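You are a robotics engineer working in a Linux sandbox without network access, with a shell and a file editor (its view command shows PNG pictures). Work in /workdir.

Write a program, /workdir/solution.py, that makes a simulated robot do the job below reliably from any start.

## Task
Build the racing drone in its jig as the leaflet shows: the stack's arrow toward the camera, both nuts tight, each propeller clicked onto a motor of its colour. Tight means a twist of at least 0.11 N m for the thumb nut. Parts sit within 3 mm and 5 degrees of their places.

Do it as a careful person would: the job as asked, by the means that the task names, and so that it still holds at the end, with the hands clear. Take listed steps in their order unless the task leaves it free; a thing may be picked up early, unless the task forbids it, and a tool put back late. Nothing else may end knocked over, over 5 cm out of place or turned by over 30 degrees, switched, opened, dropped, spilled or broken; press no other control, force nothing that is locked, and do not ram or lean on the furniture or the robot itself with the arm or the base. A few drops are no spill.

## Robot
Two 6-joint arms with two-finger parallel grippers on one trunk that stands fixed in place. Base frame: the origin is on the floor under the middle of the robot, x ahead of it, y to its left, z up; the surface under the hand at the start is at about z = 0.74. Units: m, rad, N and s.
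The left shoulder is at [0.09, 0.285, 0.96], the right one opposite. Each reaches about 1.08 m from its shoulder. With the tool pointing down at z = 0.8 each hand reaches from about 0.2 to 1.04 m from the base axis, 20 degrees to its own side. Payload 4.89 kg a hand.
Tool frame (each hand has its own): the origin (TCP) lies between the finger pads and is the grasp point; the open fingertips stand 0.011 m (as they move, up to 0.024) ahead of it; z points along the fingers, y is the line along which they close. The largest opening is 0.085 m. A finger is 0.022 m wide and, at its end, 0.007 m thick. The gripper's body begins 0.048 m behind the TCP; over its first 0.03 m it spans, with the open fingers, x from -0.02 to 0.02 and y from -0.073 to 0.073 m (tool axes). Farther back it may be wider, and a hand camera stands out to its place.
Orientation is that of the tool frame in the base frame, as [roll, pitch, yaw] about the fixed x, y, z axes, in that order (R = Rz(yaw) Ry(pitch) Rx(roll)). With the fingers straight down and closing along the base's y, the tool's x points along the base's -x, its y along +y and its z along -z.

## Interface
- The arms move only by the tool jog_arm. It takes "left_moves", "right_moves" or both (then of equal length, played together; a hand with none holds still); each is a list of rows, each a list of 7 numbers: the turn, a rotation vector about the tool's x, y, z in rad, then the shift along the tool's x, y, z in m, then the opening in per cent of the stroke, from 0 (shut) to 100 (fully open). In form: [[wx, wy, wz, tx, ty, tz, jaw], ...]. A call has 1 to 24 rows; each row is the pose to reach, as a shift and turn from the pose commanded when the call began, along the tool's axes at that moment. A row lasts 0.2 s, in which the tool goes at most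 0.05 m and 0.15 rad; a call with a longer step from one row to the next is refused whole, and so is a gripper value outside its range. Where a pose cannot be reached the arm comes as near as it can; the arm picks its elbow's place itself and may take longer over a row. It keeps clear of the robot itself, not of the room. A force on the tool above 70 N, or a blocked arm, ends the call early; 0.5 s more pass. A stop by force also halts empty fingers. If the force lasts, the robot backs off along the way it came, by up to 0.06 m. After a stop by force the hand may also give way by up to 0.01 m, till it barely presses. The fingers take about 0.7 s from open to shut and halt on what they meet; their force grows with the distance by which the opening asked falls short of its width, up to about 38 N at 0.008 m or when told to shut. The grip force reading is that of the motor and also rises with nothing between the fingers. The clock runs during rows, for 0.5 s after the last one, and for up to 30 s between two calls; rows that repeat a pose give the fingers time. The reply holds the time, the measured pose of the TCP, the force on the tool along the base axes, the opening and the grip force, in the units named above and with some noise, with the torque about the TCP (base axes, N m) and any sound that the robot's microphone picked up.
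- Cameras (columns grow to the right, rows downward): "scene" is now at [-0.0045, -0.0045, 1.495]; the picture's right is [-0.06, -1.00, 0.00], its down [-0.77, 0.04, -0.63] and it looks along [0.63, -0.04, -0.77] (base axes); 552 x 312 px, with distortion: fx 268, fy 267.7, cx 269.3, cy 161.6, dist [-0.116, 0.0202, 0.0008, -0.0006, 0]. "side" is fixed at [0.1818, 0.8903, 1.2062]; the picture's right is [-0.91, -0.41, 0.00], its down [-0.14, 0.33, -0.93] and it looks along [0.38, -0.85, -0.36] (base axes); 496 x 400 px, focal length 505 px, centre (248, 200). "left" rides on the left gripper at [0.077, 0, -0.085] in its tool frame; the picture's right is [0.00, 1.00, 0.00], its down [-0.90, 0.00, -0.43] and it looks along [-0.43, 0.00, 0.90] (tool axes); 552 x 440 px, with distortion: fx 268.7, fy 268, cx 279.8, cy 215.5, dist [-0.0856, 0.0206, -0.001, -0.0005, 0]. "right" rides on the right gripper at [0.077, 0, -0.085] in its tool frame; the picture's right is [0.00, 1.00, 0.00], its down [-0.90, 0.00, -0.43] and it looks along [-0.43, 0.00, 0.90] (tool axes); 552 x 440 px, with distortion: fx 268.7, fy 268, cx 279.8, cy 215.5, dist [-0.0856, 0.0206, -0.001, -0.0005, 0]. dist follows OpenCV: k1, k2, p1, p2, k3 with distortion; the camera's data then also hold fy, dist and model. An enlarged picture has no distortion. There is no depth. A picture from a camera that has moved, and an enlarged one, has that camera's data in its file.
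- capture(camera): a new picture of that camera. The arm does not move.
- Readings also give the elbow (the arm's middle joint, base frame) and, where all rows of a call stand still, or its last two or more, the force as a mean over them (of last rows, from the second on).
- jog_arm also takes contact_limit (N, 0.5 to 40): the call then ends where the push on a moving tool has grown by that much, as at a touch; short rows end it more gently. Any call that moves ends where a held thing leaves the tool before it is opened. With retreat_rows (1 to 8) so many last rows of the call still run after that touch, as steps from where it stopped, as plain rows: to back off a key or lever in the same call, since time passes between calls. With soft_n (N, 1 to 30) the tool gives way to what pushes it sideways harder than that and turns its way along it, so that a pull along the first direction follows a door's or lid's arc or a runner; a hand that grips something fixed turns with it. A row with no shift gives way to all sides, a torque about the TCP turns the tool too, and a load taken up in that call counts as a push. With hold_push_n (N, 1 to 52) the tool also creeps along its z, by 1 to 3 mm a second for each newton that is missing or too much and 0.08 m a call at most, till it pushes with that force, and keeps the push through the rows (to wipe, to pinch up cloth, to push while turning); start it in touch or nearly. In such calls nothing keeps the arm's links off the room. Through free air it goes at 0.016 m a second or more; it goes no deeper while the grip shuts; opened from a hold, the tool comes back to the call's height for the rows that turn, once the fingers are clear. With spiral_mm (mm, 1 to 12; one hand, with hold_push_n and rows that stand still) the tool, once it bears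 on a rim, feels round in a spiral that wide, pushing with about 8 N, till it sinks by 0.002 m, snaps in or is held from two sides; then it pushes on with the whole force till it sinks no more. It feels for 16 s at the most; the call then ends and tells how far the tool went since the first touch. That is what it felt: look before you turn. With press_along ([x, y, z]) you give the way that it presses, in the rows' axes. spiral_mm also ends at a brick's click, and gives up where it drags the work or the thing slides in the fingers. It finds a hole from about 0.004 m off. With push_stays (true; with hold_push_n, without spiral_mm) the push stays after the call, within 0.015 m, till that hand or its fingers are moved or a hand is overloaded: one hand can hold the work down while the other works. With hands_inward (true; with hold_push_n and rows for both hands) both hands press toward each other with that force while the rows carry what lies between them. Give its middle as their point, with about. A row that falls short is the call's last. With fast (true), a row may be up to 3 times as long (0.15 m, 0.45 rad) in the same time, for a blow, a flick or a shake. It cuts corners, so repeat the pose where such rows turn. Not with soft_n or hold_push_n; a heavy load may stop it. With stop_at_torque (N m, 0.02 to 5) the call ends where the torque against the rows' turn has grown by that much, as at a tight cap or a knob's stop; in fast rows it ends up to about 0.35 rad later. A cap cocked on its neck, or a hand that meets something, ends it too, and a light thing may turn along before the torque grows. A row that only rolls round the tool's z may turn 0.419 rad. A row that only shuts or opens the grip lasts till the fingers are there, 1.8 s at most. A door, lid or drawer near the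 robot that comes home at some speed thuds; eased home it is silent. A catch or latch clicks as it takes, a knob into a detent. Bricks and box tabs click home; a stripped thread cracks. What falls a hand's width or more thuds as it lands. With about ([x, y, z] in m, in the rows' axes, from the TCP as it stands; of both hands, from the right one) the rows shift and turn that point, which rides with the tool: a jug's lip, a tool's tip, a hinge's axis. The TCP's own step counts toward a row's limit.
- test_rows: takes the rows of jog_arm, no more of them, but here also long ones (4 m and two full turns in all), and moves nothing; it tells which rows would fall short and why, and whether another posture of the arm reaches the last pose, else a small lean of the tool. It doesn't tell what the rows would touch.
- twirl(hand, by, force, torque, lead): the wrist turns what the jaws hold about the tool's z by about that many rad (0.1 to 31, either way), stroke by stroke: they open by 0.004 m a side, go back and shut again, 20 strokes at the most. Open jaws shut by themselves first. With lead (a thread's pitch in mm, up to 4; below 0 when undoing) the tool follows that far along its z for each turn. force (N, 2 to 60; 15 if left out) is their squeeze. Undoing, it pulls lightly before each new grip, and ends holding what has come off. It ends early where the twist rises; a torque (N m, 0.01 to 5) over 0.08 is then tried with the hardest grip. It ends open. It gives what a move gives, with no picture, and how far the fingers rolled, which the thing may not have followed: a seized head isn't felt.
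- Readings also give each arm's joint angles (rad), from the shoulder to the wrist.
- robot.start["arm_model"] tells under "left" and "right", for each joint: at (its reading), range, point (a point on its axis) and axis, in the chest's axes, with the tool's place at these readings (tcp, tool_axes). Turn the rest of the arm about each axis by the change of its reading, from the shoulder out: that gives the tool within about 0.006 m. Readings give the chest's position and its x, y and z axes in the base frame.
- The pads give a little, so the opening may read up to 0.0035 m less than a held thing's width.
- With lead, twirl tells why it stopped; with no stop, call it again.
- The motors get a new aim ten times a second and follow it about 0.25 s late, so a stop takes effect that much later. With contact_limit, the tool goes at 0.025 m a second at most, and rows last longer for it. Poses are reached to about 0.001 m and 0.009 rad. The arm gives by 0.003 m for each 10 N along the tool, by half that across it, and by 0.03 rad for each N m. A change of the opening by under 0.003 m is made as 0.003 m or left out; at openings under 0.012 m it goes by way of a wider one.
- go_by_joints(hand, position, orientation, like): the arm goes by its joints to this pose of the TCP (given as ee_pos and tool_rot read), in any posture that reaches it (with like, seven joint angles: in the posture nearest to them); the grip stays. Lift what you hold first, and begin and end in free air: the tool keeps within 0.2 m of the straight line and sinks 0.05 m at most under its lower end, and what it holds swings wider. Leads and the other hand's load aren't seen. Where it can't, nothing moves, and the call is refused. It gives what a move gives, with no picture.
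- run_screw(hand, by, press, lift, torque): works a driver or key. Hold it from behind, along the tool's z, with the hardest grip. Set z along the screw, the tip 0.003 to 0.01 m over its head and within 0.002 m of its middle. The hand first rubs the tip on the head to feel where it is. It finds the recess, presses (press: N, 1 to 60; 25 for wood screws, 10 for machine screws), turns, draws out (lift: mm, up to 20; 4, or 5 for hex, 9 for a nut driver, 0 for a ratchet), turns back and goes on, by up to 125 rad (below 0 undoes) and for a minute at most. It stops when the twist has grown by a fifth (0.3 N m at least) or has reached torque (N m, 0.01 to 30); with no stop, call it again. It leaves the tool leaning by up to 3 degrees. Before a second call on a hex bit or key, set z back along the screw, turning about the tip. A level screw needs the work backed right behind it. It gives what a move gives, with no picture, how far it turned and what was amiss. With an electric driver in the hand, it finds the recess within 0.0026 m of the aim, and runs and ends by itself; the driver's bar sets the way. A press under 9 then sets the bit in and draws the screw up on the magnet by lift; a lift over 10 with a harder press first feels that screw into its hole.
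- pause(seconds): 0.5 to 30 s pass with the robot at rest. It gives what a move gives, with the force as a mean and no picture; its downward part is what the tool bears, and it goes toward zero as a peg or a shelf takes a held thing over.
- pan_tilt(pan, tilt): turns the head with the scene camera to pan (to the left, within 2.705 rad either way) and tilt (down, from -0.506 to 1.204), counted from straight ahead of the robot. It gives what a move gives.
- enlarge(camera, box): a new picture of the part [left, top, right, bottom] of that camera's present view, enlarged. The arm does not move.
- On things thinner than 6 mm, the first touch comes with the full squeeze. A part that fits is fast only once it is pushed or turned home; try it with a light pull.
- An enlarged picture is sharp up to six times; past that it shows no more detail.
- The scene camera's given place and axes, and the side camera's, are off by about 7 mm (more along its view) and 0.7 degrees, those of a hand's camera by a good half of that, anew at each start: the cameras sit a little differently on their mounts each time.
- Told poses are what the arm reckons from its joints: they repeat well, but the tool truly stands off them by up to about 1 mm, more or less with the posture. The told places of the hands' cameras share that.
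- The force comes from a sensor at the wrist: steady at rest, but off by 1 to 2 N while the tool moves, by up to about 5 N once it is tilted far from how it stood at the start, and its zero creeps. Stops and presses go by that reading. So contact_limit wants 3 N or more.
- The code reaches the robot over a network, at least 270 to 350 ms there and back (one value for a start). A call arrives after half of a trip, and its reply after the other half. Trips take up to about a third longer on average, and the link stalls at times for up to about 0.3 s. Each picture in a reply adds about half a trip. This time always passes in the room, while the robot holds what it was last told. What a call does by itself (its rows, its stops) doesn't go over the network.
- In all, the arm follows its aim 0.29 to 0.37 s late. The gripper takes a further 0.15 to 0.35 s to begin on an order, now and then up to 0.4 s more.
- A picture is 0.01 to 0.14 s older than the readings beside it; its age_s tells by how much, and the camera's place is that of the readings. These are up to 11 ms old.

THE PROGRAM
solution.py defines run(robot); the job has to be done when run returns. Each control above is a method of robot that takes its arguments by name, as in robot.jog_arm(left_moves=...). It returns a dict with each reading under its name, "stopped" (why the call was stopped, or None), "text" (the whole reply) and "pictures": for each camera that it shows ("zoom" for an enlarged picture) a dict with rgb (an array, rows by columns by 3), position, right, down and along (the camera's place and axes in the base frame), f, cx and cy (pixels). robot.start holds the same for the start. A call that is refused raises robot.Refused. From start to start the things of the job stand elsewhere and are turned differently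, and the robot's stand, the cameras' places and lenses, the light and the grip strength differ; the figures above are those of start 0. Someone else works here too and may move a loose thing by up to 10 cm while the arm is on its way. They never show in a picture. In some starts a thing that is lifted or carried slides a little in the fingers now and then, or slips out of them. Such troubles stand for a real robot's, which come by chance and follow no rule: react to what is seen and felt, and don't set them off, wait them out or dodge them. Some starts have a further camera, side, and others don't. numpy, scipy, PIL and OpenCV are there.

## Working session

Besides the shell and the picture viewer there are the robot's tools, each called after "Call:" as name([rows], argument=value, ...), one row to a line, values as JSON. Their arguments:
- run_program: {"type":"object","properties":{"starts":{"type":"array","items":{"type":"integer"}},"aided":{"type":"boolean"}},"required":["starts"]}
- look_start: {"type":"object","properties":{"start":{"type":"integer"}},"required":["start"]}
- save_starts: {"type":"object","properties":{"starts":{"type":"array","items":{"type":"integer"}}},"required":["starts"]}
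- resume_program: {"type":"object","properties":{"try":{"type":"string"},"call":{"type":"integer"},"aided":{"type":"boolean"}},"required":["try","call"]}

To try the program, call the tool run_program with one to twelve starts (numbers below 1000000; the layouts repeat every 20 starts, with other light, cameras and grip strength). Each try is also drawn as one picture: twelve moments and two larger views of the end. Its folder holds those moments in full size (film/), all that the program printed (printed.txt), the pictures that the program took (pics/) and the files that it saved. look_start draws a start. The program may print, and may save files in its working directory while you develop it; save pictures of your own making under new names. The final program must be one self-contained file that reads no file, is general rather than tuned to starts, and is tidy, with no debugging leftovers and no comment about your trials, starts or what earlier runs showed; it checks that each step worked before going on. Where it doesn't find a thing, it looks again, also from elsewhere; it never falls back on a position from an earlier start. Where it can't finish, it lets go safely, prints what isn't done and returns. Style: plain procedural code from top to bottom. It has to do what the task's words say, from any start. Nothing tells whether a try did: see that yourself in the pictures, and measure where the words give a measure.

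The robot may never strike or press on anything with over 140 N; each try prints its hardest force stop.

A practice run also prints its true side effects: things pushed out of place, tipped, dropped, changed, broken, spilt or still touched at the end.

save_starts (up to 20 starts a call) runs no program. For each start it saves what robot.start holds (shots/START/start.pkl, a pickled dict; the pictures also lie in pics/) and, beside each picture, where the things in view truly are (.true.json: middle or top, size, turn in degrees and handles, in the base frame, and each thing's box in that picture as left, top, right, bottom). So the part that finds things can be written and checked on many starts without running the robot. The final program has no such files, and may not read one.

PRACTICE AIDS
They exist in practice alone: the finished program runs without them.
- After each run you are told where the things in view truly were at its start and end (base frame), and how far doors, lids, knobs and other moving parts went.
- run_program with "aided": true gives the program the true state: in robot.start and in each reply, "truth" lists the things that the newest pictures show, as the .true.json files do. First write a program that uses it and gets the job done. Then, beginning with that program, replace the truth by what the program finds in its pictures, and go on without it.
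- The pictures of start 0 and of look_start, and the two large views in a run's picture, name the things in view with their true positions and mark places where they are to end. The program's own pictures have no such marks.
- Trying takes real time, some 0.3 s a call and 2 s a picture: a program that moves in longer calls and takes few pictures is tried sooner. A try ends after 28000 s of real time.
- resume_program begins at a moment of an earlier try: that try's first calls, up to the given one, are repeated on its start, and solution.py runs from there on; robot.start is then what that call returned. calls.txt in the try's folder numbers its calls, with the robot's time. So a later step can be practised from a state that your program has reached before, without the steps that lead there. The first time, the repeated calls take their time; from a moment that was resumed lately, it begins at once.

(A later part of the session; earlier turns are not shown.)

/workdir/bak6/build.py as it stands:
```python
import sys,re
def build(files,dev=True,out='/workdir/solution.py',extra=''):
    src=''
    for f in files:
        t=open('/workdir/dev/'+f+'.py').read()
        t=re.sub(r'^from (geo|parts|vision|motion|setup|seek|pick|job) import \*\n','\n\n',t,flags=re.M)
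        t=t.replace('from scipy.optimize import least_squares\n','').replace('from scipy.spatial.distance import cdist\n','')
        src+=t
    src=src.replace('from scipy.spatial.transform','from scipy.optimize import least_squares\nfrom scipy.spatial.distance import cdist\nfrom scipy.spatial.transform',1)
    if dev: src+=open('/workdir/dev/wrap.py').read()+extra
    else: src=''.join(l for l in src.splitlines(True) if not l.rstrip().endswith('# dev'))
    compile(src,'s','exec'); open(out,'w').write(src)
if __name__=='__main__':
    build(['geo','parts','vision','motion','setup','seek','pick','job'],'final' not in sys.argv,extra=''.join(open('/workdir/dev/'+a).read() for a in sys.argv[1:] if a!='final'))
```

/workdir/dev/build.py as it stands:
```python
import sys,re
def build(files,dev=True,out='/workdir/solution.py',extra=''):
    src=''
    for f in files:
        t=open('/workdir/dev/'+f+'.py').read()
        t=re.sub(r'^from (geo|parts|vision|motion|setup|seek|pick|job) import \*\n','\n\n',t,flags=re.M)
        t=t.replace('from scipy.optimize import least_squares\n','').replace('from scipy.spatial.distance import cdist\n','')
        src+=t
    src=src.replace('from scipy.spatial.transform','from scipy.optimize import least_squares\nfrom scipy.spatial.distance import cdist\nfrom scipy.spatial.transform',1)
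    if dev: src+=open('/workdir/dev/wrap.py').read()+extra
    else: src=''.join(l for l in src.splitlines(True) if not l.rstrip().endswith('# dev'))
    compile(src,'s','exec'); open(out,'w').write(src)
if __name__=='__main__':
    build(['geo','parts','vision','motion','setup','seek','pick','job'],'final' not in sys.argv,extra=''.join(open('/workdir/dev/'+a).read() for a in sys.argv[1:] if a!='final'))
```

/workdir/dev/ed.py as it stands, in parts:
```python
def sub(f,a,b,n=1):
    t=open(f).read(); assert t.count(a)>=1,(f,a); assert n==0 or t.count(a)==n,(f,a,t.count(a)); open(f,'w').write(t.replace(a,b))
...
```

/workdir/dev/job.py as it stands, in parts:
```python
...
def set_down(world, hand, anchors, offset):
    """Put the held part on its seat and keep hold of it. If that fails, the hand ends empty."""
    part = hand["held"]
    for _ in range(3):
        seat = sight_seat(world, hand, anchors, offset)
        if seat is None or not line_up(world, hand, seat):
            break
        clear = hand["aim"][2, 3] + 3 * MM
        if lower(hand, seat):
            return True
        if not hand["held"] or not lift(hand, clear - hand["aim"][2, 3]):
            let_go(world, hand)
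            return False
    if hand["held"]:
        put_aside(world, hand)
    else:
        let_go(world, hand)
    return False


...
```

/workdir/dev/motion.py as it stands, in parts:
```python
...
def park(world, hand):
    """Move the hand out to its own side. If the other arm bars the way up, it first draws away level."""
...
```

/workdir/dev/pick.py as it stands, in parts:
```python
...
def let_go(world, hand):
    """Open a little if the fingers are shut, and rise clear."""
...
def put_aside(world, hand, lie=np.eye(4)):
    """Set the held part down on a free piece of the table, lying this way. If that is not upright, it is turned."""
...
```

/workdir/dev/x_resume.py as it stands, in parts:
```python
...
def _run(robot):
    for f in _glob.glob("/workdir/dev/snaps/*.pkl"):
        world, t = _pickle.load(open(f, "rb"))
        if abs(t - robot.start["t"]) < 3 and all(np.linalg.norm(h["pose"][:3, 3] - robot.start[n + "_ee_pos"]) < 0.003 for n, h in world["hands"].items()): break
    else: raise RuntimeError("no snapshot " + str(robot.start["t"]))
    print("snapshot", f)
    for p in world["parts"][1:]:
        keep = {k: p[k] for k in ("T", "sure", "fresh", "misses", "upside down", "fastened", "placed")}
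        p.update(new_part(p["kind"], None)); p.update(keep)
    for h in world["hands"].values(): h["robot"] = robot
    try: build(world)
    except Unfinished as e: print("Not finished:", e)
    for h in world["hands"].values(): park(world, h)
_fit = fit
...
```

View /workdir/runs/025_start75/film.png

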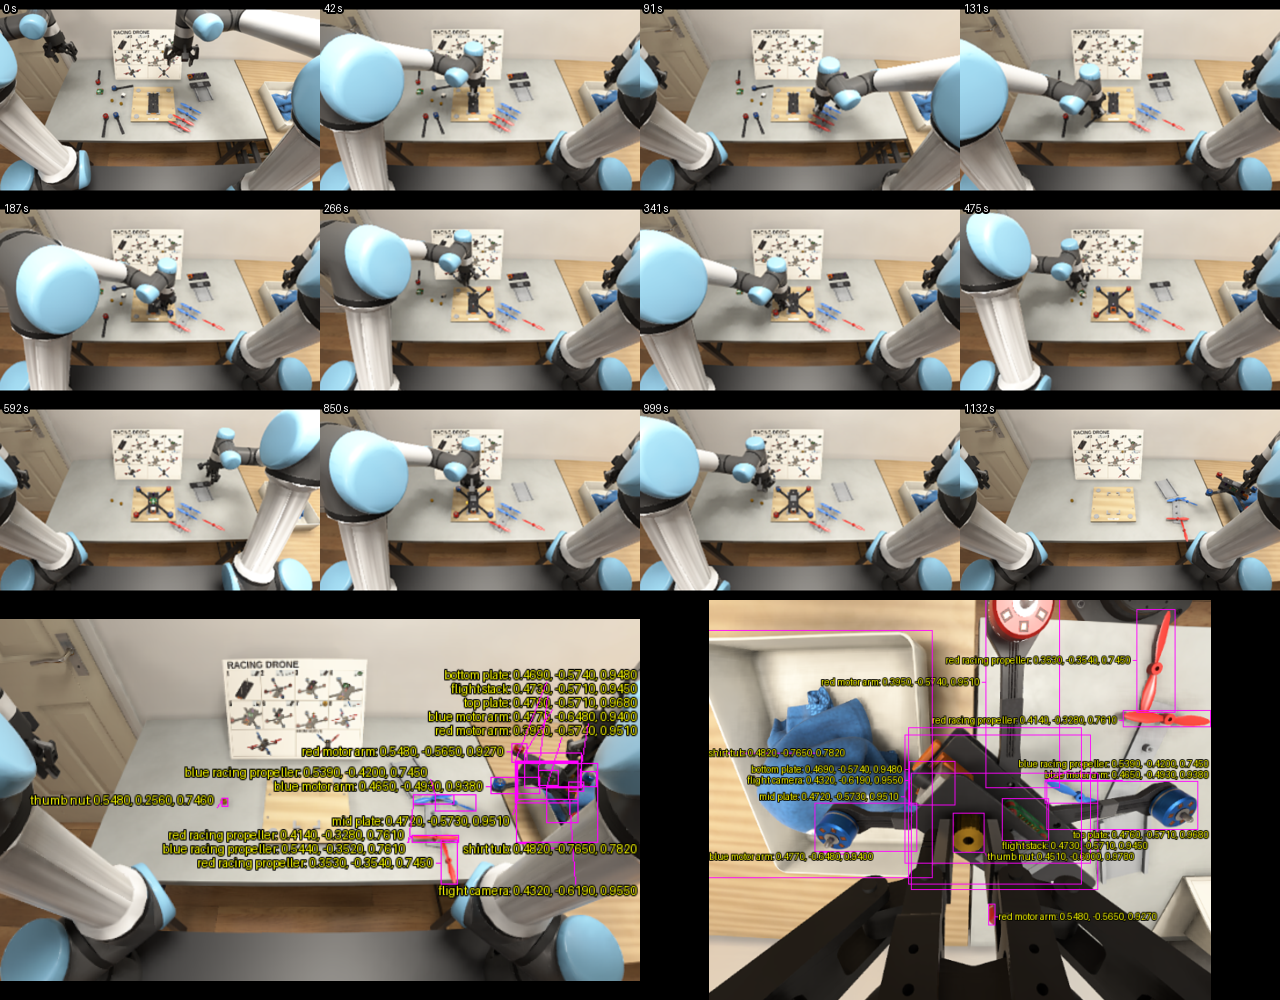

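```bash
cd /workdir/dev; python3 - <<'E'
from ed import *
sub('job.py','''            if hand["held"]:
                put_aside(world, hand)
            park(world, hand)
''','''            if hand["held"]:
                put_aside(world, hand)
            let_go(world, hand)
            park(world, hand)
''')
sub('x_resume.py','''    for h in world["hands"].values(): park(world, h)''','''    for h in world["hands"].values(): let_go(world, h); park(world, h)''')
E
cat ed.py; python3 build.py x_resume.py; cat motion.py
```

```text
def sub(f,a,b,n=1):
    t=open(f).read(); assert t.count(a)>=1,(f,a); assert n==0 or t.count(a)==n,(f,a,t.count(a)); open(f,'w').write(t.replace(a,b))
def between(f,a,b,new):
    t=open(f).read(); i=t.index(a); j=t.index(b,i) if b else len(t); open(f,'w').write(t[:i]+new+t[j:])
from vision import *
from scipy.spatial.distance import cdist
# ---------------------------------------------------------------- the hands

DOWN = turn(y=np.pi)
STROKE = 85.2 * MM
WRIST_OFFSET = 0.134
WRIST_RANGE = 2.98
CAMERA_BOX = (40, 108, -27, 27, -135, -68)
WRIST_BOX = (-70, 70, -70, 70, -330, -230)
JIG_THICKNESS = 12 * MM
LOOSE_HEIGHT = 38 * MM
GIVE = 0.43 * MM


class Unfinished(Exception):
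    """The job can't go on."""


class OutOfReach(Unfinished):
    """A part can't be had for now."""


def tool_pose(x, y, z, yaw):
    return flat(x, y, z, yaw) @ DOWN


def fingertip(opening):
    """How far the fingertips stand ahead of the TCP."""
    return (np.sqrt(57.5 ** 2 - (opening / MM / 2 - 5.6) ** 2) - 33.2) * MM


def hand_boxes(opening):
    """Boxes round the fingers, their links and the gripper's body, in mm of the tool frame."""
    half, tip = opening / MM / 2, fingertip(opening) / MM
    boxes = [(-40, 40, -62, 62, -230, -48)]
    for low, high, thick, wide in ((tip - 12, tip, 8, 11), (tip - 38, tip - 12, 14, 11), (-48, tip - 38, 32, 19)):
        boxes += [(-wide, wide, half, half + thick, low, high), (-wide, wide, -half - thick, -half, low, high)]
    return boxes


def hand_solids(opening):
    model = new_model()
    for box in hand_boxes(opening)[1:]:
        add_solid(model, rectangle(*box[:4]), *box[4:])
    return model["solids"]


def hand_points(opening):
    """Points that fill the hand, its camera and the wrist, closer together toward the fingertips."""
    points = []
    for box in hand_boxes(opening) + [CAMERA_BOX, WRIST_BOX]:
        step = 3.5 if box[5] > 0 else 9 if box[4] > -50 else 30
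        axes = [np.linspace(a, b, int((b - a) / step) + 2) for a, b in zip(box[::2], box[1::2])]
        points.append(np.stack(np.meshgrid(*axes), -1).reshape(-1, 3))
    return np.vstack(points) * MM


def distances(points, obstacles):
    """At least how far each point is from the obstacles, which are (solids, pose) pairs."""
    least = np.ones(len(points))
    for solids, place in obstacles:
        local = apply(inv(place), points)
        for planes in solids:
            least = np.minimum(least, (planes[:, :3] @ local.T - planes[:, 3:]).max(0))
    return least


def clearance(points, obstacles):
    return distances(points, obstacles).min()


def new_hand(robot, name):
    hand = {"robot": robot, "name": name, "side": 1 if name == "left" else -1, "jaw": 100.0, "fix": np.eye(4),
            "base": np.add(robot.start["arm_model"][name]["point"][0], robot.start["chest position"]),
            "pose": None, "held": None, "clicked": False}
    take_readings(hand, robot.start)
    lens = make_view(robot.start["pictures"][name])
    hand.update(aim=hand["pose"], mount=inv(hand["pose"]) @ lens["told"], K=lens["K"], dist=lens["dist"],
                size=np.array(lens["rgb"].shape[1::-1]))
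    return hand


def give_up_hold(hand, pose):
    """The hand no longer holds its part, which is near where it was at this pose of the tool."""
    hand["held"].update(T=pose @ hand["in hand"], sure=False)
    hand["held"] = None


def take_readings(hand, reply):
    name, before = hand["name"], hand["pose"]
    hand["pose"] = shift(*reply[name + "_ee_pos"])
    hand["pose"][:3, :3] = Rotation.from_euler("xyz", reply[name + "_tool_rot"]).as_matrix()
    hand["opening"], hand["force"] = reply[name + "_opening"], np.array(reply[name + "_ft_force"])
    hand["clicked"] |= any(word in str(reply.get("heard")) for word in ("snap", "click"))
    if hand["held"] and f"({name} hand): the held thing left" in (reply["stopped"] or ""):
        print("SLIPPED", hand["held"]["kind"], hand["pose"][:3, 3], hand["opening"])  # dev
        give_up_hold(hand, hand["pose"])
    elif hand["held"] and hand["opening"] < 2 * MM:
        print("GONE", hand["held"]["kind"], hand["pose"][:3, 3], hand["opening"])  # dev
        give_up_hold(hand, before)


def crowding(hand, T):
    """How deep the wrist would stand in the space in front of a shoulder, where the arm meets itself or the other one."""
    wrist, (x, y) = apply(T, (0, 0, -0.27))[:2], hand["base"][:2]
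    return max(0.0, 0.24 - np.linalg.norm(wrist - (x + 0.06, y)), 2 * (0.28 - np.linalg.norm(wrist - (x, -y))))


def wrist_middle(hand, T):
    """The tool's yaw at which the wrist would be in the middle of its range."""
    x, y = T[:2, 3] - hand["base"][:2]
    return np.arctan2(y, x) + hand["side"] * np.arcsin(min(1, WRIST_OFFSET / np.hypot(x, y)))


def wrist_angle(hand, T):
    return wrap(yaw_of(T @ DOWN) - wrist_middle(hand, T))


def between(hand, A, B, step=0.045):
    """Poses on the way from A to B, a row apart, turning the way the wrist can."""
    ends = []
    for T in (A, B):
        yaw = wrist_middle(hand, T) + wrist_angle(hand, T)
        ends.append(np.r_[T[:3, 3], yaw, untwist(T @ DOWN @ turn(z=-yaw))[:3]])
    change = ends[1] - ends[0]
    n = int(max(np.linalg.norm(change[:3]) / step, np.linalg.norm(change[3:]) / 0.13)) + 1
    return [shift(*v[:3]) @ turn(*v[4:]) @ tool_pose(0, 0, 0, v[3]) for v in np.linspace(*ends, n + 1)[1:]]


def through(hand, goals, step=0.045):
    return [T for A, B in zip([hand["aim"]] + goals, goals) for T in between(hand, A, B, step)]


def rows_for(hand, poses):
    """The poses as rows, whose turns may add up to more than half a turn."""
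    rows, last = [], np.zeros(3)
    for T in poses:
        row = untwist(inv(hand["aim"]) @ T)
        other_way = row[:3] * (1 - 2 * np.pi / (np.linalg.norm(row[:3]) + 1e-9))
        last = min(row[:3], other_way, key=lambda v: np.linalg.norm(v - last))
        rows.append([*map(float, last), *map(float, row[3:]), hand["jaw"]])
    return {hand["name"] + "_moves": rows}


def reaches(hand, T):
    """Whether the arm can come down along the fingers to this pose."""
    poses = through(hand, [T @ shift(z=-0.05)])[::-3][::-1] + [T]
    short = hand["robot"].test_rows(**rows_for(hand, poses)).get(hand["name"] + " hand would fall short", "")
    print("reaches" if not short else "SHORT", hand["name"], T[:3, 3], len(poses), short[:120]) if short else 0  # dev
    return not {str(len(poses) - 1), str(len(poses))} & set(short.split("(")[0].replace(",", " ").split())


def jog(hand, poses, **options):
    """Play the poses as rows. Returns why the hand did not get to the end, or None."""
    for first in range(0, len(poses), 24):
        batch = poses[first:first + 24]
        reply = hand["robot"].jog_arm(**rows_for(hand, batch), **options)
        take_readings(hand, reply)
        if "spiral_mm" in options or "left the tool" in (reply["stopped"] or ""):
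            hand["aim"] = hand["pose"]
            return reply["stopped"]
        if "hold_push_n" in options:
            batch = [at_height(T, hand["pose"][2, 3] - GIVE * max(0, hand["force"][2])) for T in batch]
        if reply["stopped"]:
            line = [T for A, B in zip([hand["aim"]] + batch, batch) for T in between(hand, A, B, 0.3 * MM)]
            hand["aim"] = min(line, key=lambda T: np.linalg.norm(untwist(inv(T) @ hand["pose"]) * (.1, .1, .1, 1, 1, 1)))
            return reply["stopped"]
        hand["aim"] = batch[-1]
        miss = untwist(inv(hand["aim"]) @ hand["pose"])
        turned_by, off_by = np.linalg.norm(miss[:3]), np.linalg.norm(miss[3:]) - 1.2 * GIVE * np.linalg.norm(hand["force"])
        if turned_by > 0.03 or off_by > 2 * MM:
            print("RESYNC", (miss * 1000).round(1), hand["force"])  # dev
            hand["aim"] = hand["pose"]
            if turned_by > 0.05 or off_by > 6 * MM:
                return "out of reach"
    return None


def go(hand, *goals, step=0.045, **options):
    return jog(hand, through(hand, list(goals), step), **options)


def set_opening(hand, opening):
    """The opening for the rows to come."""
    hand["jaw"] = float(np.clip(100 * (opening + 0.4 * MM) / STROKE, 0, 100)) if opening > 0 else 0.0


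def grip(hand, opening):
    set_opening(hand, opening)
    return jog(hand, [hand["aim"]])


def table_level(world):
    return world["jig"][2, 3] - JIG_THICKNESS


def lying_parts(world):
    held = [hand["held"] for hand in world["hands"].values()]
    return [part for part in world["parts"] if part["T"] is not None and not any(part is other for other in held)]


def obstacles(world, but=None):
    """Everything on the bench as (solids, pose) pairs, the jig and the leaflet first."""
    return [(JIG["solids"], world["jig"]), (LEAFLET["solids"], world["leaflet"])] + [
        (part["model"]["solids"], part["T"]) for part in lying_parts(world) if part is not but]


def floor_at(z):
    return [np.array([[0.0, 0.0, 1.0, 0.0]])], shift(z=z)


def leaflet_room(world, points):
    return clearance(points, [(LEAFLET["solids"], world["leaflet"])])


def moving_points(hand):
    """Points of the hand and of what it holds, in the tool's frame."""
    points = hand_points(max(hand["opening"], hand["jaw"] / 100 * STROKE))[::5]
    return np.vstack([points, outline(hand["held"], hand["in hand"])]) if hand["held"] else points


def cruising_height(world, hand):
    """The TCP's height at which the fingers and what they hold pass over everything on the bench."""
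    return world["jig"][2, 3] + 0.06 + max(fingertip(0), moving_points(hand)[:, 2].max())


def passing_heights(world, hand, poses):
    """The heights at which the hand can pass these poses: with a load, no higher than the things near it demand."""
    if not hand["held"]:
        return np.full(len(poses), cruising_height(world, hand))
    tops = np.vstack([outline(part, part["T"]) for part in lying_parts(world)])
    heights = []
    for T in poses:
        body = apply(at_height(T, 0), moving_points(hand))
        needed = np.where(cdist(body[:, :2], tops[:, :2]) < 0.028, tops[:, 2] + 0.012, 0).max(1)
        heights.append((np.maximum(needed, table_level(world) + LOOSE_HEIGHT) - body[:, 2]).max())
    return np.array(heights)


def route(world, hand, goal, back):
    """Poses up to a safe height, across (by way of a line this much nearer to the robot) and down to the goal."""
    step = 0.025 if hand["held"] else 0.04
    ends = [at_height(T, 0) for T in (hand["aim"], goal)]
    line = max(T[0, 3] for T in ends) - back
    stops = [ends[0], *(shift(x=min(0, line - T[0, 3])) @ T for T in ends), ends[1]]
    level = stops[:1] + [T for A, B in zip(stops, stops[1:]) if not np.allclose(A, B) for T in between(hand, A, B, step)]
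    heights = passing_heights(world, hand, level)
    heights[0] = max(heights[0], hand["aim"][2, 3])
    heights[-1] = max(heights[-1], goal[2, 3])
    rows = np.arange(len(level))
    across = [at_height(T, (heights - 0.025 * np.abs(rows - k)).max()) for k, T in enumerate(level)]
    up = between(hand, hand["aim"], across[0], step) if across[0][2, 3] > hand["aim"][2, 3] + 0.1 * MM else []
    down = between(hand, across[-1], goal, step) if across[-1][2, 3] > goal[2, 3] + 0.1 * MM else []
    return up + across[1:] + down or [goal]


def travel(world, hand, goal):
    """Go to the goal over the things on the bench, drawing back from the leaflet where need be.

    Returns why the hand did not get there, or None.
    """
    routes, body = [], moving_points(hand)
    for back in (0, 0.05, 0.1, 0.16, 0.24):
        poses = route(world, hand, goal, back)
        routes.append((leaflet_room(world, np.vstack([apply(T, body) for T in poses])), back, poses))
        if routes[-1][0] > 0.015:
            break
    room, _, poses = max(routes, key=lambda item: min(item[0], 0.015) - 0.01 * item[1])
    if room < min(0, leaflet_room(world, apply(hand["aim"], body))) - 2 * MM:
        print("NO WAY", room, goal[:3, 3])  # dev
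        return "no way past the leaflet"
    stopped = jog(hand, poses)
    if "passed its limit" in (stopped or ""):
        world["bumps"] += 1
        if world["bumps"] == 2:
            raise Unfinished("the arm meets something that it does not know of")
    return stopped


def rise(world, hand):
    """Draw the empty hand back along its fingers, then lift it to where it can travel."""
    clear = hand["aim"] @ shift(z=-0.015)
    top = at_height(clear, max(clear[2, 3], cruising_height(world, hand)))
    return jog(hand, between(hand, hand["aim"], clear, 0.008) + between(hand, clear, top, 0.025))


def park(world, hand):
    """Move the hand out to its own side. If the other arm bars the way up, it first draws away level."""
    goal = tool_pose(0.45, hand["side"] * 0.6, world["jig"][2, 3] + 0.25, 0)
    if np.linalg.norm(hand["aim"][:3, 3] - goal[:3, 3]) > 0.02 and travel(world, hand, goal):
        if hand["aim"][2, 3] > cruising_height(world, hand) - 0.02:
            go(hand, shift(0.04, hand["side"] * 0.06) @ hand["aim"], step=0.01, contact_limit=6)
        travel(world, hand, goal)


def use(world, name):
    """This hand, with the other one out of its way."""
    for other, hand in world["hands"].items():
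        if other != name:
            park(world, hand)
    return world["hands"][name]


def look(world, hand, points=None, margin=8 * MM):
    """A view from the hand's camera: all of it, or enlarged round these points."""
    if points is None:
        picture = hand["robot"].capture(camera=hand["name"])["pictures"][hand["name"]]
    else:
        lens = {"T": hand["pose"] @ hand["mount"] @ hand["fix"], "K": hand["K"], "dist": hand["dist"]}
        pixels = np.clip(project(lens, np.vstack([points + d for d in np.vstack([np.eye(3), -np.eye(3)]) * margin])), 0, hand["size"])
        size = hand["size"] * np.clip((np.ptp(pixels, axis=0) / hand["size"]).max(), 1 / 5, 1)
        corner = np.clip((pixels.min(0) + pixels.max(0) - size) / 2, 0, hand["size"] - size)
        picture = hand["robot"].enlarge(camera=hand["name"], box=[*map(float, corner), *map(float, corner + size)])["pictures"]["zoom"]
    view = make_view(picture, hand["fix"])
    view["tool"] = view["told"] @ inv(hand["mount"])
    view["blockers"] = [(hand_solids(hand["opening"]), view["tool"]), (LEAFLET["solids"], world["leaflet"])]
    return view
```

Call:
resume_program(try="019_start72", call=600)

```text
start 72: the program ran to its end; ended at 1512 s after 0 calls; force stops 0; side effects: none; picture: runs/026_start72/film.png
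truly, at the start (base frame, m): red motor arm middle [0.344, 0.063, 0.756], turned 80.0 degrees; blue motor arm middle [0.357, 0.257, 0.756], turned -64.0 degrees; red motor arm middle [0.53, 0.126, 0.756], turned 87.0 degrees; blue motor arm middle [0.644, 0.253, 0.756], turned -158.0 degrees; mid plate middle [0.524, -0.323, 0.763], turned -173.0 degrees; top plate middle [0.636, -0.358, 0.754], turned -160.0 degrees; flight stack middle [0.611, 0.131, 0.746], turned -49.0 degrees; flight camera middle [0.615, 0.062, 0.751], turned -119.0 degrees; red racing propeller middle [0.315, -0.354, 0.761], turned 125.0 degrees; blue racing propeller middle [0.39, -0.308, 0.761], turned 118.0 degrees; red racing propeller middle [0.352, -0.331, 0.761], turned 123.0 degrees; blue racing propeller middle [0.428, -0.285, 0.761], turned 121.0 degrees; thumb nut middle [0.413, 0.12, 0.746], turned 171.0 degrees; thumb nut middle [0.349, 0.159, 0.746], turned -134.0 degrees; bottom plate middle [0.472, -0.085, 0.776], turned -90.0 degrees; racing drone leaflet middle [0.77, -0.058, 0.873], turned -90.0 degrees
truly, at the end (base frame, m): red motor arm middle [0.424, -0.03, 0.771], turned 134.0 degrees; blue motor arm middle [0.423, -0.138, 0.771], turned -136.0 degrees; red motor arm middle [0.531, -0.139, 0.771], turned -45.0 degrees; blue motor arm middle [0.531, -0.031, 0.771], turned 45.0 degrees; mid plate middle [0.475, -0.085, 0.775], turned -90.0 degrees; top plate middle [0.478, -0.085, 0.792], turned -90.0 degrees; flight stack middle [0.478, -0.085, 0.77], turned -90.0 degrees; flight camera middle [0.414, -0.085, 0.775], turned -91.0 degrees; red racing propeller middle [0.568, -0.176, 0.785], turned 135.0 degrees; blue racing propeller middle [0.567, 0.006, 0.785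], turned -149.0 degrees; red racing propeller middle [0.39, -0.021, 0.757], turned 149.0 degrees; blue racing propeller middle [0.386, -0.174, 0.785], turned -140.0 degrees; thumb nut middle [0.517, -0.085, 0.802], turned 144.0 degrees; thumb nut middle [0.437, -0.085, 0.802], turned -126.0 degrees; bottom plate middle [0.472, -0.085, 0.776], turned -90.0 degrees; propeller stand middle [0.371, -0.32, 0.751], turned -59.0 degrees
    return _wrapfunc(a, 'argmin', axis=axis, out=out, **kwds)
    return _wrapit(obj, method, *args, **kwds)
    result = getattr(arr, method)(*args, **kwds)
ValueError: attempt to get argmin of an empty sequence

real 0 cpu 2 sim 1512.1 calls 0
```

Call:
resume_program(try="019_start62", call=47)

```text
start 62: the program ran to its end; ended at 518 s after 96 calls; force stops 0; side effects: none; picture: runs/027_start62/film.png
truly, at the start (base frame, m): red motor arm middle [0.651, 0.123, 0.756], turned -159.0 degrees; blue motor arm middle [0.449, 0.192, 0.756], turned -66.0 degrees; red motor arm middle [0.602, 0.026, 0.756], turned -155.0 degrees; blue motor arm middle [0.745, 0.252, 0.756], turned -90.0 degrees; mid plate middle [0.615, -0.248, 0.766], turned -119.0 degrees; top plate middle [0.713, -0.399, 0.754], turned 174.0 degrees; flight stack middle [0.644, 0.239, 0.746], turned -40.0 degrees; flight camera middle [0.57, 0.278, 0.751], turned -28.0 degrees; red racing propeller middle [0.408, -0.373, 0.761], turned 75.0 degrees; blue racing propeller middle [0.49, -0.403, 0.761], turned 68.0 degrees; red racing propeller middle [0.449, -0.388, 0.761], turned 73.0 degrees; blue racing propeller middle [0.532, -0.417, 0.761], turned 71.0 degrees; thumb nut middle [0.594, -0.302, 0.746], turned 13.0 degrees; thumb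 nut middle [0.728, -0.085, 0.746], turned -107.0 degrees; plate rest middle [0.667, -0.394, 0.746], turned -96.0 degrees; propeller stand middle [0.47, -0.395, 0.751], turned -109.0 degrees
truly, at the end (base frame, m): red motor arm middle [0.651, 0.123, 0.756], turned -159.0 degrees; blue motor arm middle [0.524, -0.189, 0.772], turned -135.0 degrees; red motor arm middle [0.602, 0.026, 0.756], turned -155.0 degrees; blue motor arm middle [0.745, 0.252, 0.756], turned -90.0 degrees; mid plate middle [0.615, -0.248, 0.766], turned -119.0 degrees; top plate middle [0.713, -0.399, 0.754], turned 174.0 degrees; flight stack middle [0.644, 0.239, 0.746], turned -40.0 degrees; flight camera middle [0.57, 0.278, 0.751], turned -28.0 degrees; red racing propeller middle [0.408, -0.373, 0.761], turned 75.0 degrees; blue racing propeller middle [0.49, -0.403, 0.761], turned 68.0 degrees; red racing propeller middle [0.449, -0.388, 0.761], turned 73.0 degrees; blue racing propeller middle [0.532, -0.417, 0.761], turned 71.0 degrees; thumb nut middle [0.594, -0.302, 0.746], turned 13.0 degrees; thumb nut middle [0.728, -0.085, 0.746], turned -107.0 degrees; propeller stand middle [0.47, -0.395, 0.751], turned -109.0 degrees; plate rest middle [0.667, -0.394, 0.746], turned -96.0 degrees
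Not finished: experiment over
real 945 cpu 333 sim 517.8 calls 96
```

Call:
resume_program(try="019_start67", call=341)

```text
start 67: the program ran to its end; ended at 891 s after 15 calls; force stops 0; side effects: none; picture: runs/028_start67/film.png
truly, at the start (base frame, m): red motor arm middle [0.651, 0.314, 0.756], turned -17.0 degrees; blue motor arm middle [0.359, 0.331, 0.756], turned 171.0 degrees; red motor arm middle [0.501, 0.188, 0.756], turned 70.0 degrees; blue motor arm middle [0.323, 0.215, 0.756], turned -105.0 degrees; mid plate middle [0.594, -0.348, 0.766], turned -2.0 degrees; top plate middle [0.702, -0.309, 0.754], turned 175.0 degrees; flight stack middle [0.594, 0.229, 0.746], turned -90.0 degrees; flight camera middle [0.407, 0.248, 0.751], turned 89.0 degrees; red racing propeller middle [0.329, -0.295, 0.761], turned 87.0 degrees; blue racing propeller middle [0.416, -0.306, 0.761], turned 80.0 degrees; red racing propeller middle [0.372, -0.3, 0.761], turned 85.0 degrees; blue racing propeller middle [0.46, -0.311, 0.761], turned 83.0 degrees; thumb nut middle [0.309, -0.073, 0.746], turned 46.0 degrees; thumb nut middle [0.306, -0.111, 0.746], turned 4.0 degrees; bottom plate middle [0.472, -0.035, 0.776], turned -90.0 degrees; racing drone leaflet middle [0.761, 0.015, 0.873], turned -90.0 degrees
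truly, at the end (base frame, m): red motor arm middle [0.531, -0.089, 0.771], turned -45.0 degrees; blue motor arm middle [0.531, 0.019, 0.771], turned 45.0 degrees; red motor arm middle [0.423, 0.019, 0.771], turned 135.0 degrees; blue motor arm middle [0.423, -0.09, 0.771], turned -135.0 degrees; mid plate middle [0.474, -0.036, 0.775], turned -90.0 degrees; top plate middle [0.477, -0.035, 0.792], turned 90.0 degrees; flight stack middle [0.478, -0.036, 0.77], turned -90.0 degrees; flight camera middle [0.413, -0.036, 0.775], turned -89.0 degrees; red racing propeller middle [0.329, -0.295, 0.761], turned 87.0 degrees; blue racing propeller middle [0.416, -0.306, 0.761], turned 80.0 degrees; red racing propeller middle [0.372, -0.3, 0.761], turned 85.0 degrees; blue racing propeller middle [0.46, -0.311, 0.761], turned 83.0 degrees; thumb nut middle [0.309, -0.073, 0.746], turned 46.0 degrees; thumb nut middle [0.306, -0.111, 0.746], turned 4.0 degrees; shirt tub middle [0.432, -0.815, 0.782], turned -180.0 degrees; propeller stand middle [0.394, -0.303, 0.751], turned -97.0 degrees
Not finished: experiment over
real 84 cpu 25 sim 890.7 calls 15
```

```bash
cd /workdir; cut -c1-200 runs/026_start72/trace.txt | head -30; echo; grep -v "jog_arm: stopped" runs/027_start62/trace.txt | cut -c1-200; echo;  cut -c1-200 runs/028_start67/trace.txt
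```

```text
[0 1512s] snapshot /workdir/dev/snaps/019_start72_600.pkl
Traceback (most recent call last):
  File "solution.py", line 2035, in run
    try: _run(_P[0])
         ~~~~^^^^^^^
  File "solution.py", line 2056, in _run
    try: build(world)
         ~~~~~^^^^^^^
  File "solution.py", line 1970, in build
    arms = [fit(world, colour + " arm", [bottom], flat(0, 0, 2.9 * MM, np.radians(yaw)))
            ~~~^^^^^^^^^^^^^^^^^^^^^^^^^^^^^^^^^^^^^^^^^^^^^^^^^^^^^^^^^^^^^^^^^^^^^^^^^
  File "solution.py", line 2070, in fit
    return _fit(world, kind, anchors, offset)
  File "solution.py", line 1941, in fit
    part = loose[np.argmin(costs)]
                 ~~~~~~~~~^^^^^^^
ValueError: attempt to get argmin of an empty sequence


[0 131s] snapshot /workdir/dev/snaps/019_start62_47.pkl
[1 136s] RESYNC [ 3.6  2.  -3.6  3.7  0.4  4.1] [ 0.3 -0.6  0.1]
[7 145s] locate blue arm [0.58, 0.58, 0.58, 0.58] [ 3.0918  0.4298 -0.1913  0.4129 -0.1048  0.7754]
[11 179s] locate blue arm [0.41, 0.41, 0.42, 0.42] [ 0.387   2.8212 -0.0668  0.5553 -0.1332  0.8145]
[15 215s] locate blue arm [0.78, 0.78, 0.79, 0.79] [ 0.4325 -2.993   0.2695  0.5606 -0.0618  0.7558]
[17 248s] take blue arm left cost 18.6 gap 0.005 [ 0.     3.011  0.     0.069  0.    -0.019] [ 0.4964 -0.0767  0.7836]
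[22 259s] aside blue arm [ 0.532 -0.538 -1.217  0.462  0.086  0.781]
[32 280s] locate blue arm [0.78, 0.8, 0.83, 0.83] [1.6313 2.205  0.8788 0.5053 0.024  0.7471]
[33 280s] take blue arm left cost 15.5 gap 0.005 [-1.399 -1.399 -1.074  0.128  0.021  0.013] [0.4857 0.1509 0.7689]
[38 321s] aside blue arm [ 0.257 -0.171  1.952  0.474  0.149  0.775]
[48 343s] locate blue arm [0.55, 0.56, 0.6, 0.62] [-2.8567 -0.5722  0.126   0.5309 -0.0037  0.752 ]
[52 378s] locate blue arm [0.71, 0.82, 0.82, 0.82] [ 0.3406 -2.0162 -1.9546  0.599   0.1855  0.7467]
[53 378s] take blue arm left cost 6.7 gap 0.005 [-0.715  0.715  1.45   0.128  0.015  0.03 ] [0.4699 0.1655 0.7686]
[58 419s] aside blue arm [ 0.53   0.808 -1.074  0.465  0.161  0.77 ]
[68 441s] locate blue arm [0.87, 0.87, 0.87, 0.87] [-0.001  -0.0016 -2.7244  0.5787  0.2256  0.7393]
[69 441s] take blue arm left cost 0.3 gap 0.005 [ 0.    -0.     0.     0.085  0.     0.025] [0.501  0.1913 0.7653]
[73 473s] in hand [0.82, 0.77, 0.83] 0.82 [ 0.4 -5.2 -0.7  1.4  0.3  0. ] open 0.0121
[76 480s] in hand [0.82, 0.82, 0.81] 0.82 [ 0.1  0.6  0.7  0.  -0.1  0.1] open 0.0121
[77 480s] anchor bottom plate 0.96 [ 0.3 -0.3 -0.5  0.2 -0.1  0. ]
[80 486s] in hand [0.8, 0.8, 0.82] 0.8 [-0.   1.3  0.7  0.  -0.1  0.1] open 0.0121
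[80 486s] miss [[1.63, 0.18, 0.63], [1.61, 0.19, 0.62]] tilt 0.003
[81 489s] miss [[-0.13, -0.56, 0.23], [-0.15, -0.54, 0.22]] tilt 0.001
[82 490s] miss [[-0.06, 0.2, -0.0], [0.02, 0.12, 0.02]] tilt 0.007
[83 493s] lowered to 4.2 [ 0.1 -0.8 -0.1] open 0.0121
[84 496s] wiggled [ 0.5186 -0.1942  0.7801] [-1.  -2.   2.7]
[86 499s] lowered to 0.4 [0.4 0.2 0.1] open 0.0121
[92 506s] anchor bottom plate 0.84 [-0.1 -0.7 -1.   0.5  0.3  0. ]
[92 506s] seated? blue arm 0.78 [[0.3, 0.0, 0.4], [0.4, -0.0, 0.4]] [0.003 0.002 0.006]
[92 506s] done: blue arm
[92 506s] Not finished: experiment over

[0 839s] snapshot /workdir/dev/snaps/019_start67_341.pkl
[2 848s] RESYNC [-3.6 -0.   3.6  1.4  1.2  2.3] [ 0.9 -0.2  0.8]
[7 854s] locate top plate [0.0, 0.19, 0.2, 0.25] [-0.2771  0.127  -3.0258  0.5774  0.015   0.7807]
[11 872s] locate top plate [0.91, 0.91, 0.91, 0.91] [-0.0081  0.0017  0.0043  0.477  -0.0355  0.7897]
[11 872s] marks 1.0
[11 872s] done: top plate
[11 872s] Not finished: experiment over
```

```bash
cd /workdir/dev; cat seek.py; cat vision.py
```

```text
from setup import *
# ---------------------------------------------------------------- finding a loose part again

SURE_SCORE = 0.78
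MOST_CLOSE_LOOKS = 20
STEEP = [(0.45, 0), (-0.45, 0), (0, 0.45), (0, -0.45), (0.85, 0), (-0.85, 0)]


def go_and_watch(world, hand, target, yaw, aside=0.0):
    """Go where the target shows in front of the fingers, at this yaw if it can be had; returns whether the hand got there."""
    options = []
    for change in np.radians(np.arange(-160, 181, 20)):
        for back in (0, 0.015, 0.03, 0.05, 0.07, 0.09):
            T = tool_pose(*target[:2], cruising_height(world, hand), yaw + change) @ shift(-back, aside)
            if abs(wrist_angle(hand, T)) < WRIST_RANGE:
                options.append((abs(change) + 20 * abs(back - 0.03) + 150 * max(0, crowding(hand, T) - 0.01), T))
    for _, T in sorted(options, key=lambda option: option[0]):
        if leaflet_room(world, apply(T, hand_points(0.07)[::5])) > 0.01:
            return travel(world, hand, T) in (None, "out of reach")
    return False


def look_twice(world, hand, target, yaw, points=None):
    """Views of the target from two places a little to either side, as far as the hand can get there."""
    return [look(world, hand, points, 15 * MM) for aside in (0.03, -0.03) if go_and_watch(world, hand, target, yaw, aside)]


def solid_blockers(world, part):
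    """What may hide a loose part: the jig and all that is built in it."""
    return obstacles(world)[:1] + [(other["model"]["solids"], other["T"]) for other in world["parts"]
                                   if other["placed"] and other is not part]


def track(world, part, view):
    """Update the pose of a part that still lies as it did; returns whether it does."""
    T, share = measure(part["model"], turned(part["T"], (0, -0.04, 0.04)), [view], 5 * MM,
                       (2e-3, 2e-3, 0.05, 0.005, 0.005, 0.1 * MM), solid_blockers(world, part))
    score = np.sqrt(share * colour_score(part["model"], T, view))
    print("track", part["kind"], round(score, 2), round(share, 2), untwist(T).round(4))  # dev
    if score > SURE_SCORE:
        part["T"] = T
    return score > SURE_SCORE


def mask_twins(world, part, view):
    """Keep the other parts of this one's colour, whose places are known, from showing that colour in the view."""
    colour, mask = part["model"]["spots"][0][0], np.ones(view["rgb"].shape[:2], np.float32)
    for other in lying_parts(world):
        for its_colour, points in other["model"]["spots"][:1]:
            if its_colour == colour and other is not part and other["sure"]:
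                for point in apply(other["T"], points):
                    radius = 8 * MM * view["K"][0, 0] / np.linalg.norm(point - view["T"][:3, 3])
                    cv2.circle(mask, np.clip(project(view, point), -999, 9999).round().astype(int).tolist(), round(radius), 0, -1)
    view["masks"] = {colour: mask}


def hunches(world, part, views, area, rises, least=0.0):
    """Rough poses at which the part's colours show in all the views, best first."""
    for view in views:
        mask_twins(world, part, view)
    found = [(np.mean([colour_score(guise, T, view) for view in views]), T) for guise in guises(part) for height in rises
             for T in candidates(guise, views[0], table_level(world) + height, area, least=0.3)
             if not covered(views[0], core_of(part, T)[None])[0]]
    return distinct(part, [T for score, T in sorted(found, key=lambda item: -item[0]) if score > least], 0.014)


def marks_found(part, T, views):
    """The share that shows of the marks on the part's upper side; None if it has none, or they are hidden."""
    marks = UPPER_MARKS.get(part["sort"])
    if marks is None or max(in_sight(marks, T, view) for view in views) < 0.5:
        return None
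    return measure(marks, [T], views, 1.5 * MM, (1e-3, 1e-3, 0.01, MM, MM, MM))[1]


def lacks_marks(part, views):
    share = marks_found(part, part["T"], views)
    print("marks", share) if share is not None else 0  # dev
    return share is not None and share < 0.3


def pose_score(world, part, T, share, views):
    """How sure a fit is. It has to be in sight and rest on something; the fewer colours bear it out, the more doubt."""
    floating = (lowest_of(part, T) > table_level(world) + 0.022
                and clearance(outline(part, T), obstacles(world, part)) > 6 * MM)
    buried = np.mean(distances(outline(part, T), solid_blockers(world, part)) < -2 * MM) > 0.15
    if floating or buried or np.mean([in_sight(part["model"], T, view) for view in views]) < 0.5:
        return 0.0
    spots = spots_at(part, T)
    doubt = 0.02 * (tilt_of(T) > 0.6) + 0.12 * (part["sort"] == "camera" and len(spots) < 3)
    colours = np.mean([colour_score({"spots": spots}, T, view) for view in views])
    return np.sqrt(share * max(colours, marks_found(part, T, views) or 0)) - doubt


def fit_freely(world, part, hunch, views, tilts):
    """Try every way in which the part may lie near this rough pose, tilted by these rolls and pitches.

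    Returns (score, pose) pairs.
    """
    model, blockers, fits = part["model"], solid_blockers(world, part), []
    to_core, eye = shift(*np.multiply(part["core"], -MM)), views[0]["T"][:3, 3]
    slack = (0.1, 0.1, 0.1, 0.005, 0.005, 0.005)
    yaws = YAWS[::2] if part["sort"] in ("camera", "nut", "stack") else np.arange(-0.4, 0.41, 0.05)
    for lie in lies_of(part):
        for tilt in tilts:
            starts = [flat(*core_of(part, hunch), yaw_of(hunch) + yaw) @ turn(*tilt) @ lie @ to_core for yaw in yaws]
            for T in search(model, starts, views[:1], 8 * MM, 1.6 * MM, blockers, keep=2 if len(tilts) == 1 else 1):
                centre = core_of(part, T)
                starts = [shift(*centre + (eye - centre) * rise / (eye - centre)[2]) @ turn(roll, pitch) @ shift(*-centre) @ T
                          for rise in np.arange(-9, 10, 3) * MM for roll in (0, -0.16, 0.16) for pitch in (0, -0.16, 0.16)]
                fits += [refine(model, S, views, slack, blockers=blockers)
                         for S in search(model, starts, views, 3 * MM, 1.5 * MM, blockers, keep=2)]
    fits.sort(key=lambda fit: -pose_score(world, part, *fit, views))
    best = [refine(model, T, views, slack, blockers=blockers) for T, _ in fits[:4]]
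    return [(pose_score(world, part, T, share, views), T) for T, share in best]


def landing(world, part):
    """Where the part would be if it had dropped straight down from its last known pose."""
    things = obstacles(world, part) + [floor_at(table_level(world))]
    falls = (shift(z=-drop) @ part["T"] for drop in np.arange(0, 0.6, 2 * MM))
    return next((T for T in falls if clearance(outline(part, T), things) < 0), part["T"])


def locate(world, part, views, target):
    """Update the part's pose from two views of the target's surroundings; returns whether it shows there."""
    if len(views) < 2:
        return False
    fits, rough = [(0, None)], hunches(world, part, views, around(target, 0.09), np.arange(0, 0.06, 0.008))
    if part["T"] is not None and np.linalg.norm((middle_of(part) - target)[:2]) < 0.06:
        dropped = [landing(world, part)]
    else:
        dropped = []
    for tilts, tries, low, high in (([(0, 0)], rough[:1] + dropped + rough[1:3], 0, 0.86), (STEEP, rough[:2], 0.45, SURE_SCORE)):
        for hunch in tries:
            for side, model in enumerate([part["model"]] + UNDERSIDES.get(part["sort"], [])):
                if low <= max(score for score, _ in fits) < high - 0.06 * side:
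                    fits += [(score - 0.06 * side, T) for score, T in fit_freely(world, {**part, "model": model}, hunch, views, tilts)]
    score, T = max(fits, key=lambda fit: fit[0])
    print("locate", part["kind"], sorted(round(float(s), 2) for s, _ in fits)[-4:], T is None or untwist(T).round(4))  # dev
    if score < 0.7:
        return False
    if tilt_of(T) < (0.4 if part["sort"] == "nut" else 0.03):
        T = flat(*T[:3, 3], yaw_of(T))
    height = lowest_of(part, T) - table_level(world)
    if height < 2 * MM:
        sight = np.mean([view["T"][:3, 3] for view in views], axis=0) - core_of(part, T)
        T = shift(*-height * sight / sight[2]) @ T
    part.update(T=T, sure=True, fresh=True)
    part["upside down"] = lacks_marks(part, views)
    return True


def middle_of(part):
    points = outline(part, part["T"])
    return (points.min(0) + points.max(0)) / 2


def seek(world, part):
    """Look for a part that is not where it was: first round that place, then over the whole bench."""
    places = [(name, place) for place in SWEEP for name in world["hands"]]
    if part["T"] is not None:
        x, y, _ = apply(inv(world["jig"]), middle_of(part))
        name = "left" if y > 0 else "right"
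        near = [(name, (min(x + dx, 0.15), abs(y) + dy)) for dx, dy in ((0, 0), (0.1, 0.06), (-0.07, -0.06))]
        places = near + sorted(places, key=lambda item: item[0] != name)
    tried = []
    for name, place in places:
        hand = use(world, name)
        view = sweep(world, hand, [place])[0]
        poses = hunches(world, part, [view], seen_area(world, view, table_level(world)), (0.003, 0.018), 0.5)[:3]
        if not tried and part["T"] is not None:
            poses.insert(1, part["T"])
        for T in poses:
            target = middle_of({**part, "T": T})
            visits = sum(np.linalg.norm(target - old) < 0.03 for old in tried)
            if visits < 2 and len(tried) < MOST_CLOSE_LOOKS:
                tried.append(target)
                if locate(world, part, look_twice(world, hand, target, 1.5 * hand["side"] * visits), target):
                    return
    raise OutOfReach(f"the {part['kind']} was not found")
from parts import *
# ---------------------------------------------------------------- finding things

HUES = {"red": (2, 16, 0.35), "blue": (213, 25, 0.35), "green": (130, 50, 0.2), "purple": (280, 35, 0.25),
        "orange": (24, 10, 0.55), "gold": (42, 12, 0.55), "wood": (42, 22, 0.2)}
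YAWS = np.radians(np.arange(0, 360, 6))


def ramp(x, low, high):
    return np.clip((x - low) / (high - low), 0, 1)


def colour_map(view, colour):
    """How well each pixel shows this colour, from 0 to 1."""
    if colour.startswith("not "):
        return 1 - colour_map(view, colour[4:])
    if "hsv" not in view:
        image = cv2.GaussianBlur(view["rgb"].astype(np.float32), (0, 0), 0.6) + 1
        high, low = image.max(2), image.min(2)
        greyness = (high - low) / high + (high < 0.8 * np.median(high))
        white = np.median(image[greyness <= np.percentile(greyness, 30)], axis=0)
        gain = white.mean() / white
        view["hsv"] = cv2.split(cv2.cvtColor(image * np.where(image > 250, gain.max(), gain), cv2.COLOR_RGB2HSV))
        small = cv2.resize(np.minimum(view["hsv"][2], 255).astype(np.uint8), None, fx=0.25, fy=0.25)
        view["ground"] = cv2.resize(cv2.medianBlur(small, 31), high.shape[::-1]) + np.float32(1)
    hue, saturation, value = view["hsv"]
    if colour == "dark":
        return ramp(value / np.maximum(view["ground"], 0.7 * np.median(view["ground"])), 0.8, 0.5) * ramp(saturation, 0.6, 0.4)
    if colour == "white":
        return ramp(value / view["ground"], 1.0, 1.15) * ramp(saturation, 0.3, 0.15)
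    centre, width, least = HUES[colour]
    return (ramp(np.abs((hue - centre + 180) % 360 - 180), 1.3 * width, 0.7 * width)
            * ramp(saturation, least - 0.1, least + 0.1) * ramp(value * saturation, 8, 20) * view["masks"].get(colour, 1))


def colour_score(model, T, view):
    """How well the model's spots show their colours at this pose."""
    means = [cv2.remap(colour_map(view, colour), project(view, apply(T, points))[None].astype(np.float32), None,
                       cv2.INTER_LINEAR).mean() for colour, points in model["spots"]]
    return np.prod(np.add(means, 0.05) / 1.05) ** (1 / len(means))


def in_sight(model, T, view):
    """The share of the model's edges that the view's blockers leave in sight."""
    return len(visible_edges(model, T, view)[0]) / (len(visible_edges(model, T, {**view, "blockers": []})[0]) + 1)


def candidates(model, view, level, area, yaws=YAWS, cell=2 * MM, least=0.45):
    """Level poses within area (x0, x1, y0, y1) at which the model's spots show their colours, best first."""
    rim = int(max(np.linalg.norm(points[:, :2], axis=1).max() for _, points in model["spots"]) / cell) + 2
    xs, ys = [np.arange(low - rim * cell, high + rim * cell, cell) for low, high in (area[:2], area[2:])]
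    grid = np.stack(np.meshgrid(xs, ys, 0.0, indexing="ij"), -1)[:, :, 0]
    nx, ny = len(xs) - 2 * rim, len(ys) - 2 * rim
    blur = max(0.3, 0.4 * cell * view["K"][0, 0] / (view["T"][2, 3] - level))
    plans = [cv2.remap(cv2.GaussianBlur(colour_map(view, colour), (0, 0), blur),
                       project(view, grid + (0, 0, level + points[0, 2])).astype(np.float32), None, cv2.INTER_LINEAR)
             for colour, points in model["spots"]]
    best, best_yaw = np.zeros((nx, ny), np.float32), np.zeros((nx, ny))
    for yaw in yaws:
        score = 1
        for plan, (_, points) in zip(plans, model["spots"]):
            steps = np.round(apply(turn(z=yaw), points)[:, :2] / cell).astype(int) + rim
            score = score * (sum(plan[i:i + nx, j:j + ny] for i, j in steps) / len(steps) + 0.05) / 1.05
        best_yaw[score > best] = yaw
        best = np.maximum(best, score)
    best **= 1 / len(plans)
    likely = best > least
    best[likely] *= ~covered(view, grid[rim:rim + nx, rim:rim + ny][likely] + (0, 0, level), margin=3 * MM)
    found = []
    while len(found) < 6 and best.max() > least:
        i, j = np.unravel_index(best.argmax(), best.shape)
        found.append(flat(xs[i + rim], ys[j + rim], level, best_yaw[i, j]))
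        cv2.circle(best, (int(j), int(i)), 10, 0, -1)
    return found


def find(model, view, level, area, yaws=YAWS, cell=2 * MM):
    """The model's likely level poses in one view, as (score, pose) pairs; scores run from 0 to 1."""
    found = []
    for T in candidates(model, view, level, area, yaws, cell):
        if in_sight(model, T, view) > 0.6:
            T = search(model, turned(T, (-0.1, -0.05, 0, 0.05, 0.1)), [view], 3 * cell, cell / 2)[0]
            T, share = refine(model, T, [view], (1e-3, 1e-3, 0.1, 0.01, 0.01, 0.002), (1.5, 1))
            found.append((np.sqrt(share * colour_score(model, T, view)), T))
    return sorted(found, key=lambda item: -item[0])


def measure(model, starts, views, reach, slack, blockers=()):
    """The best fit to be had near any of these poses: the pose and the share of its edges that were found."""
    near = search(model, starts, views, reach, max(reach / 6, 0.5 * MM), blockers, keep=4)
    return max((refine(model, T, views, slack, blockers=blockers) for T in [starts[0]] + near), key=lambda fit: fit[1])
```

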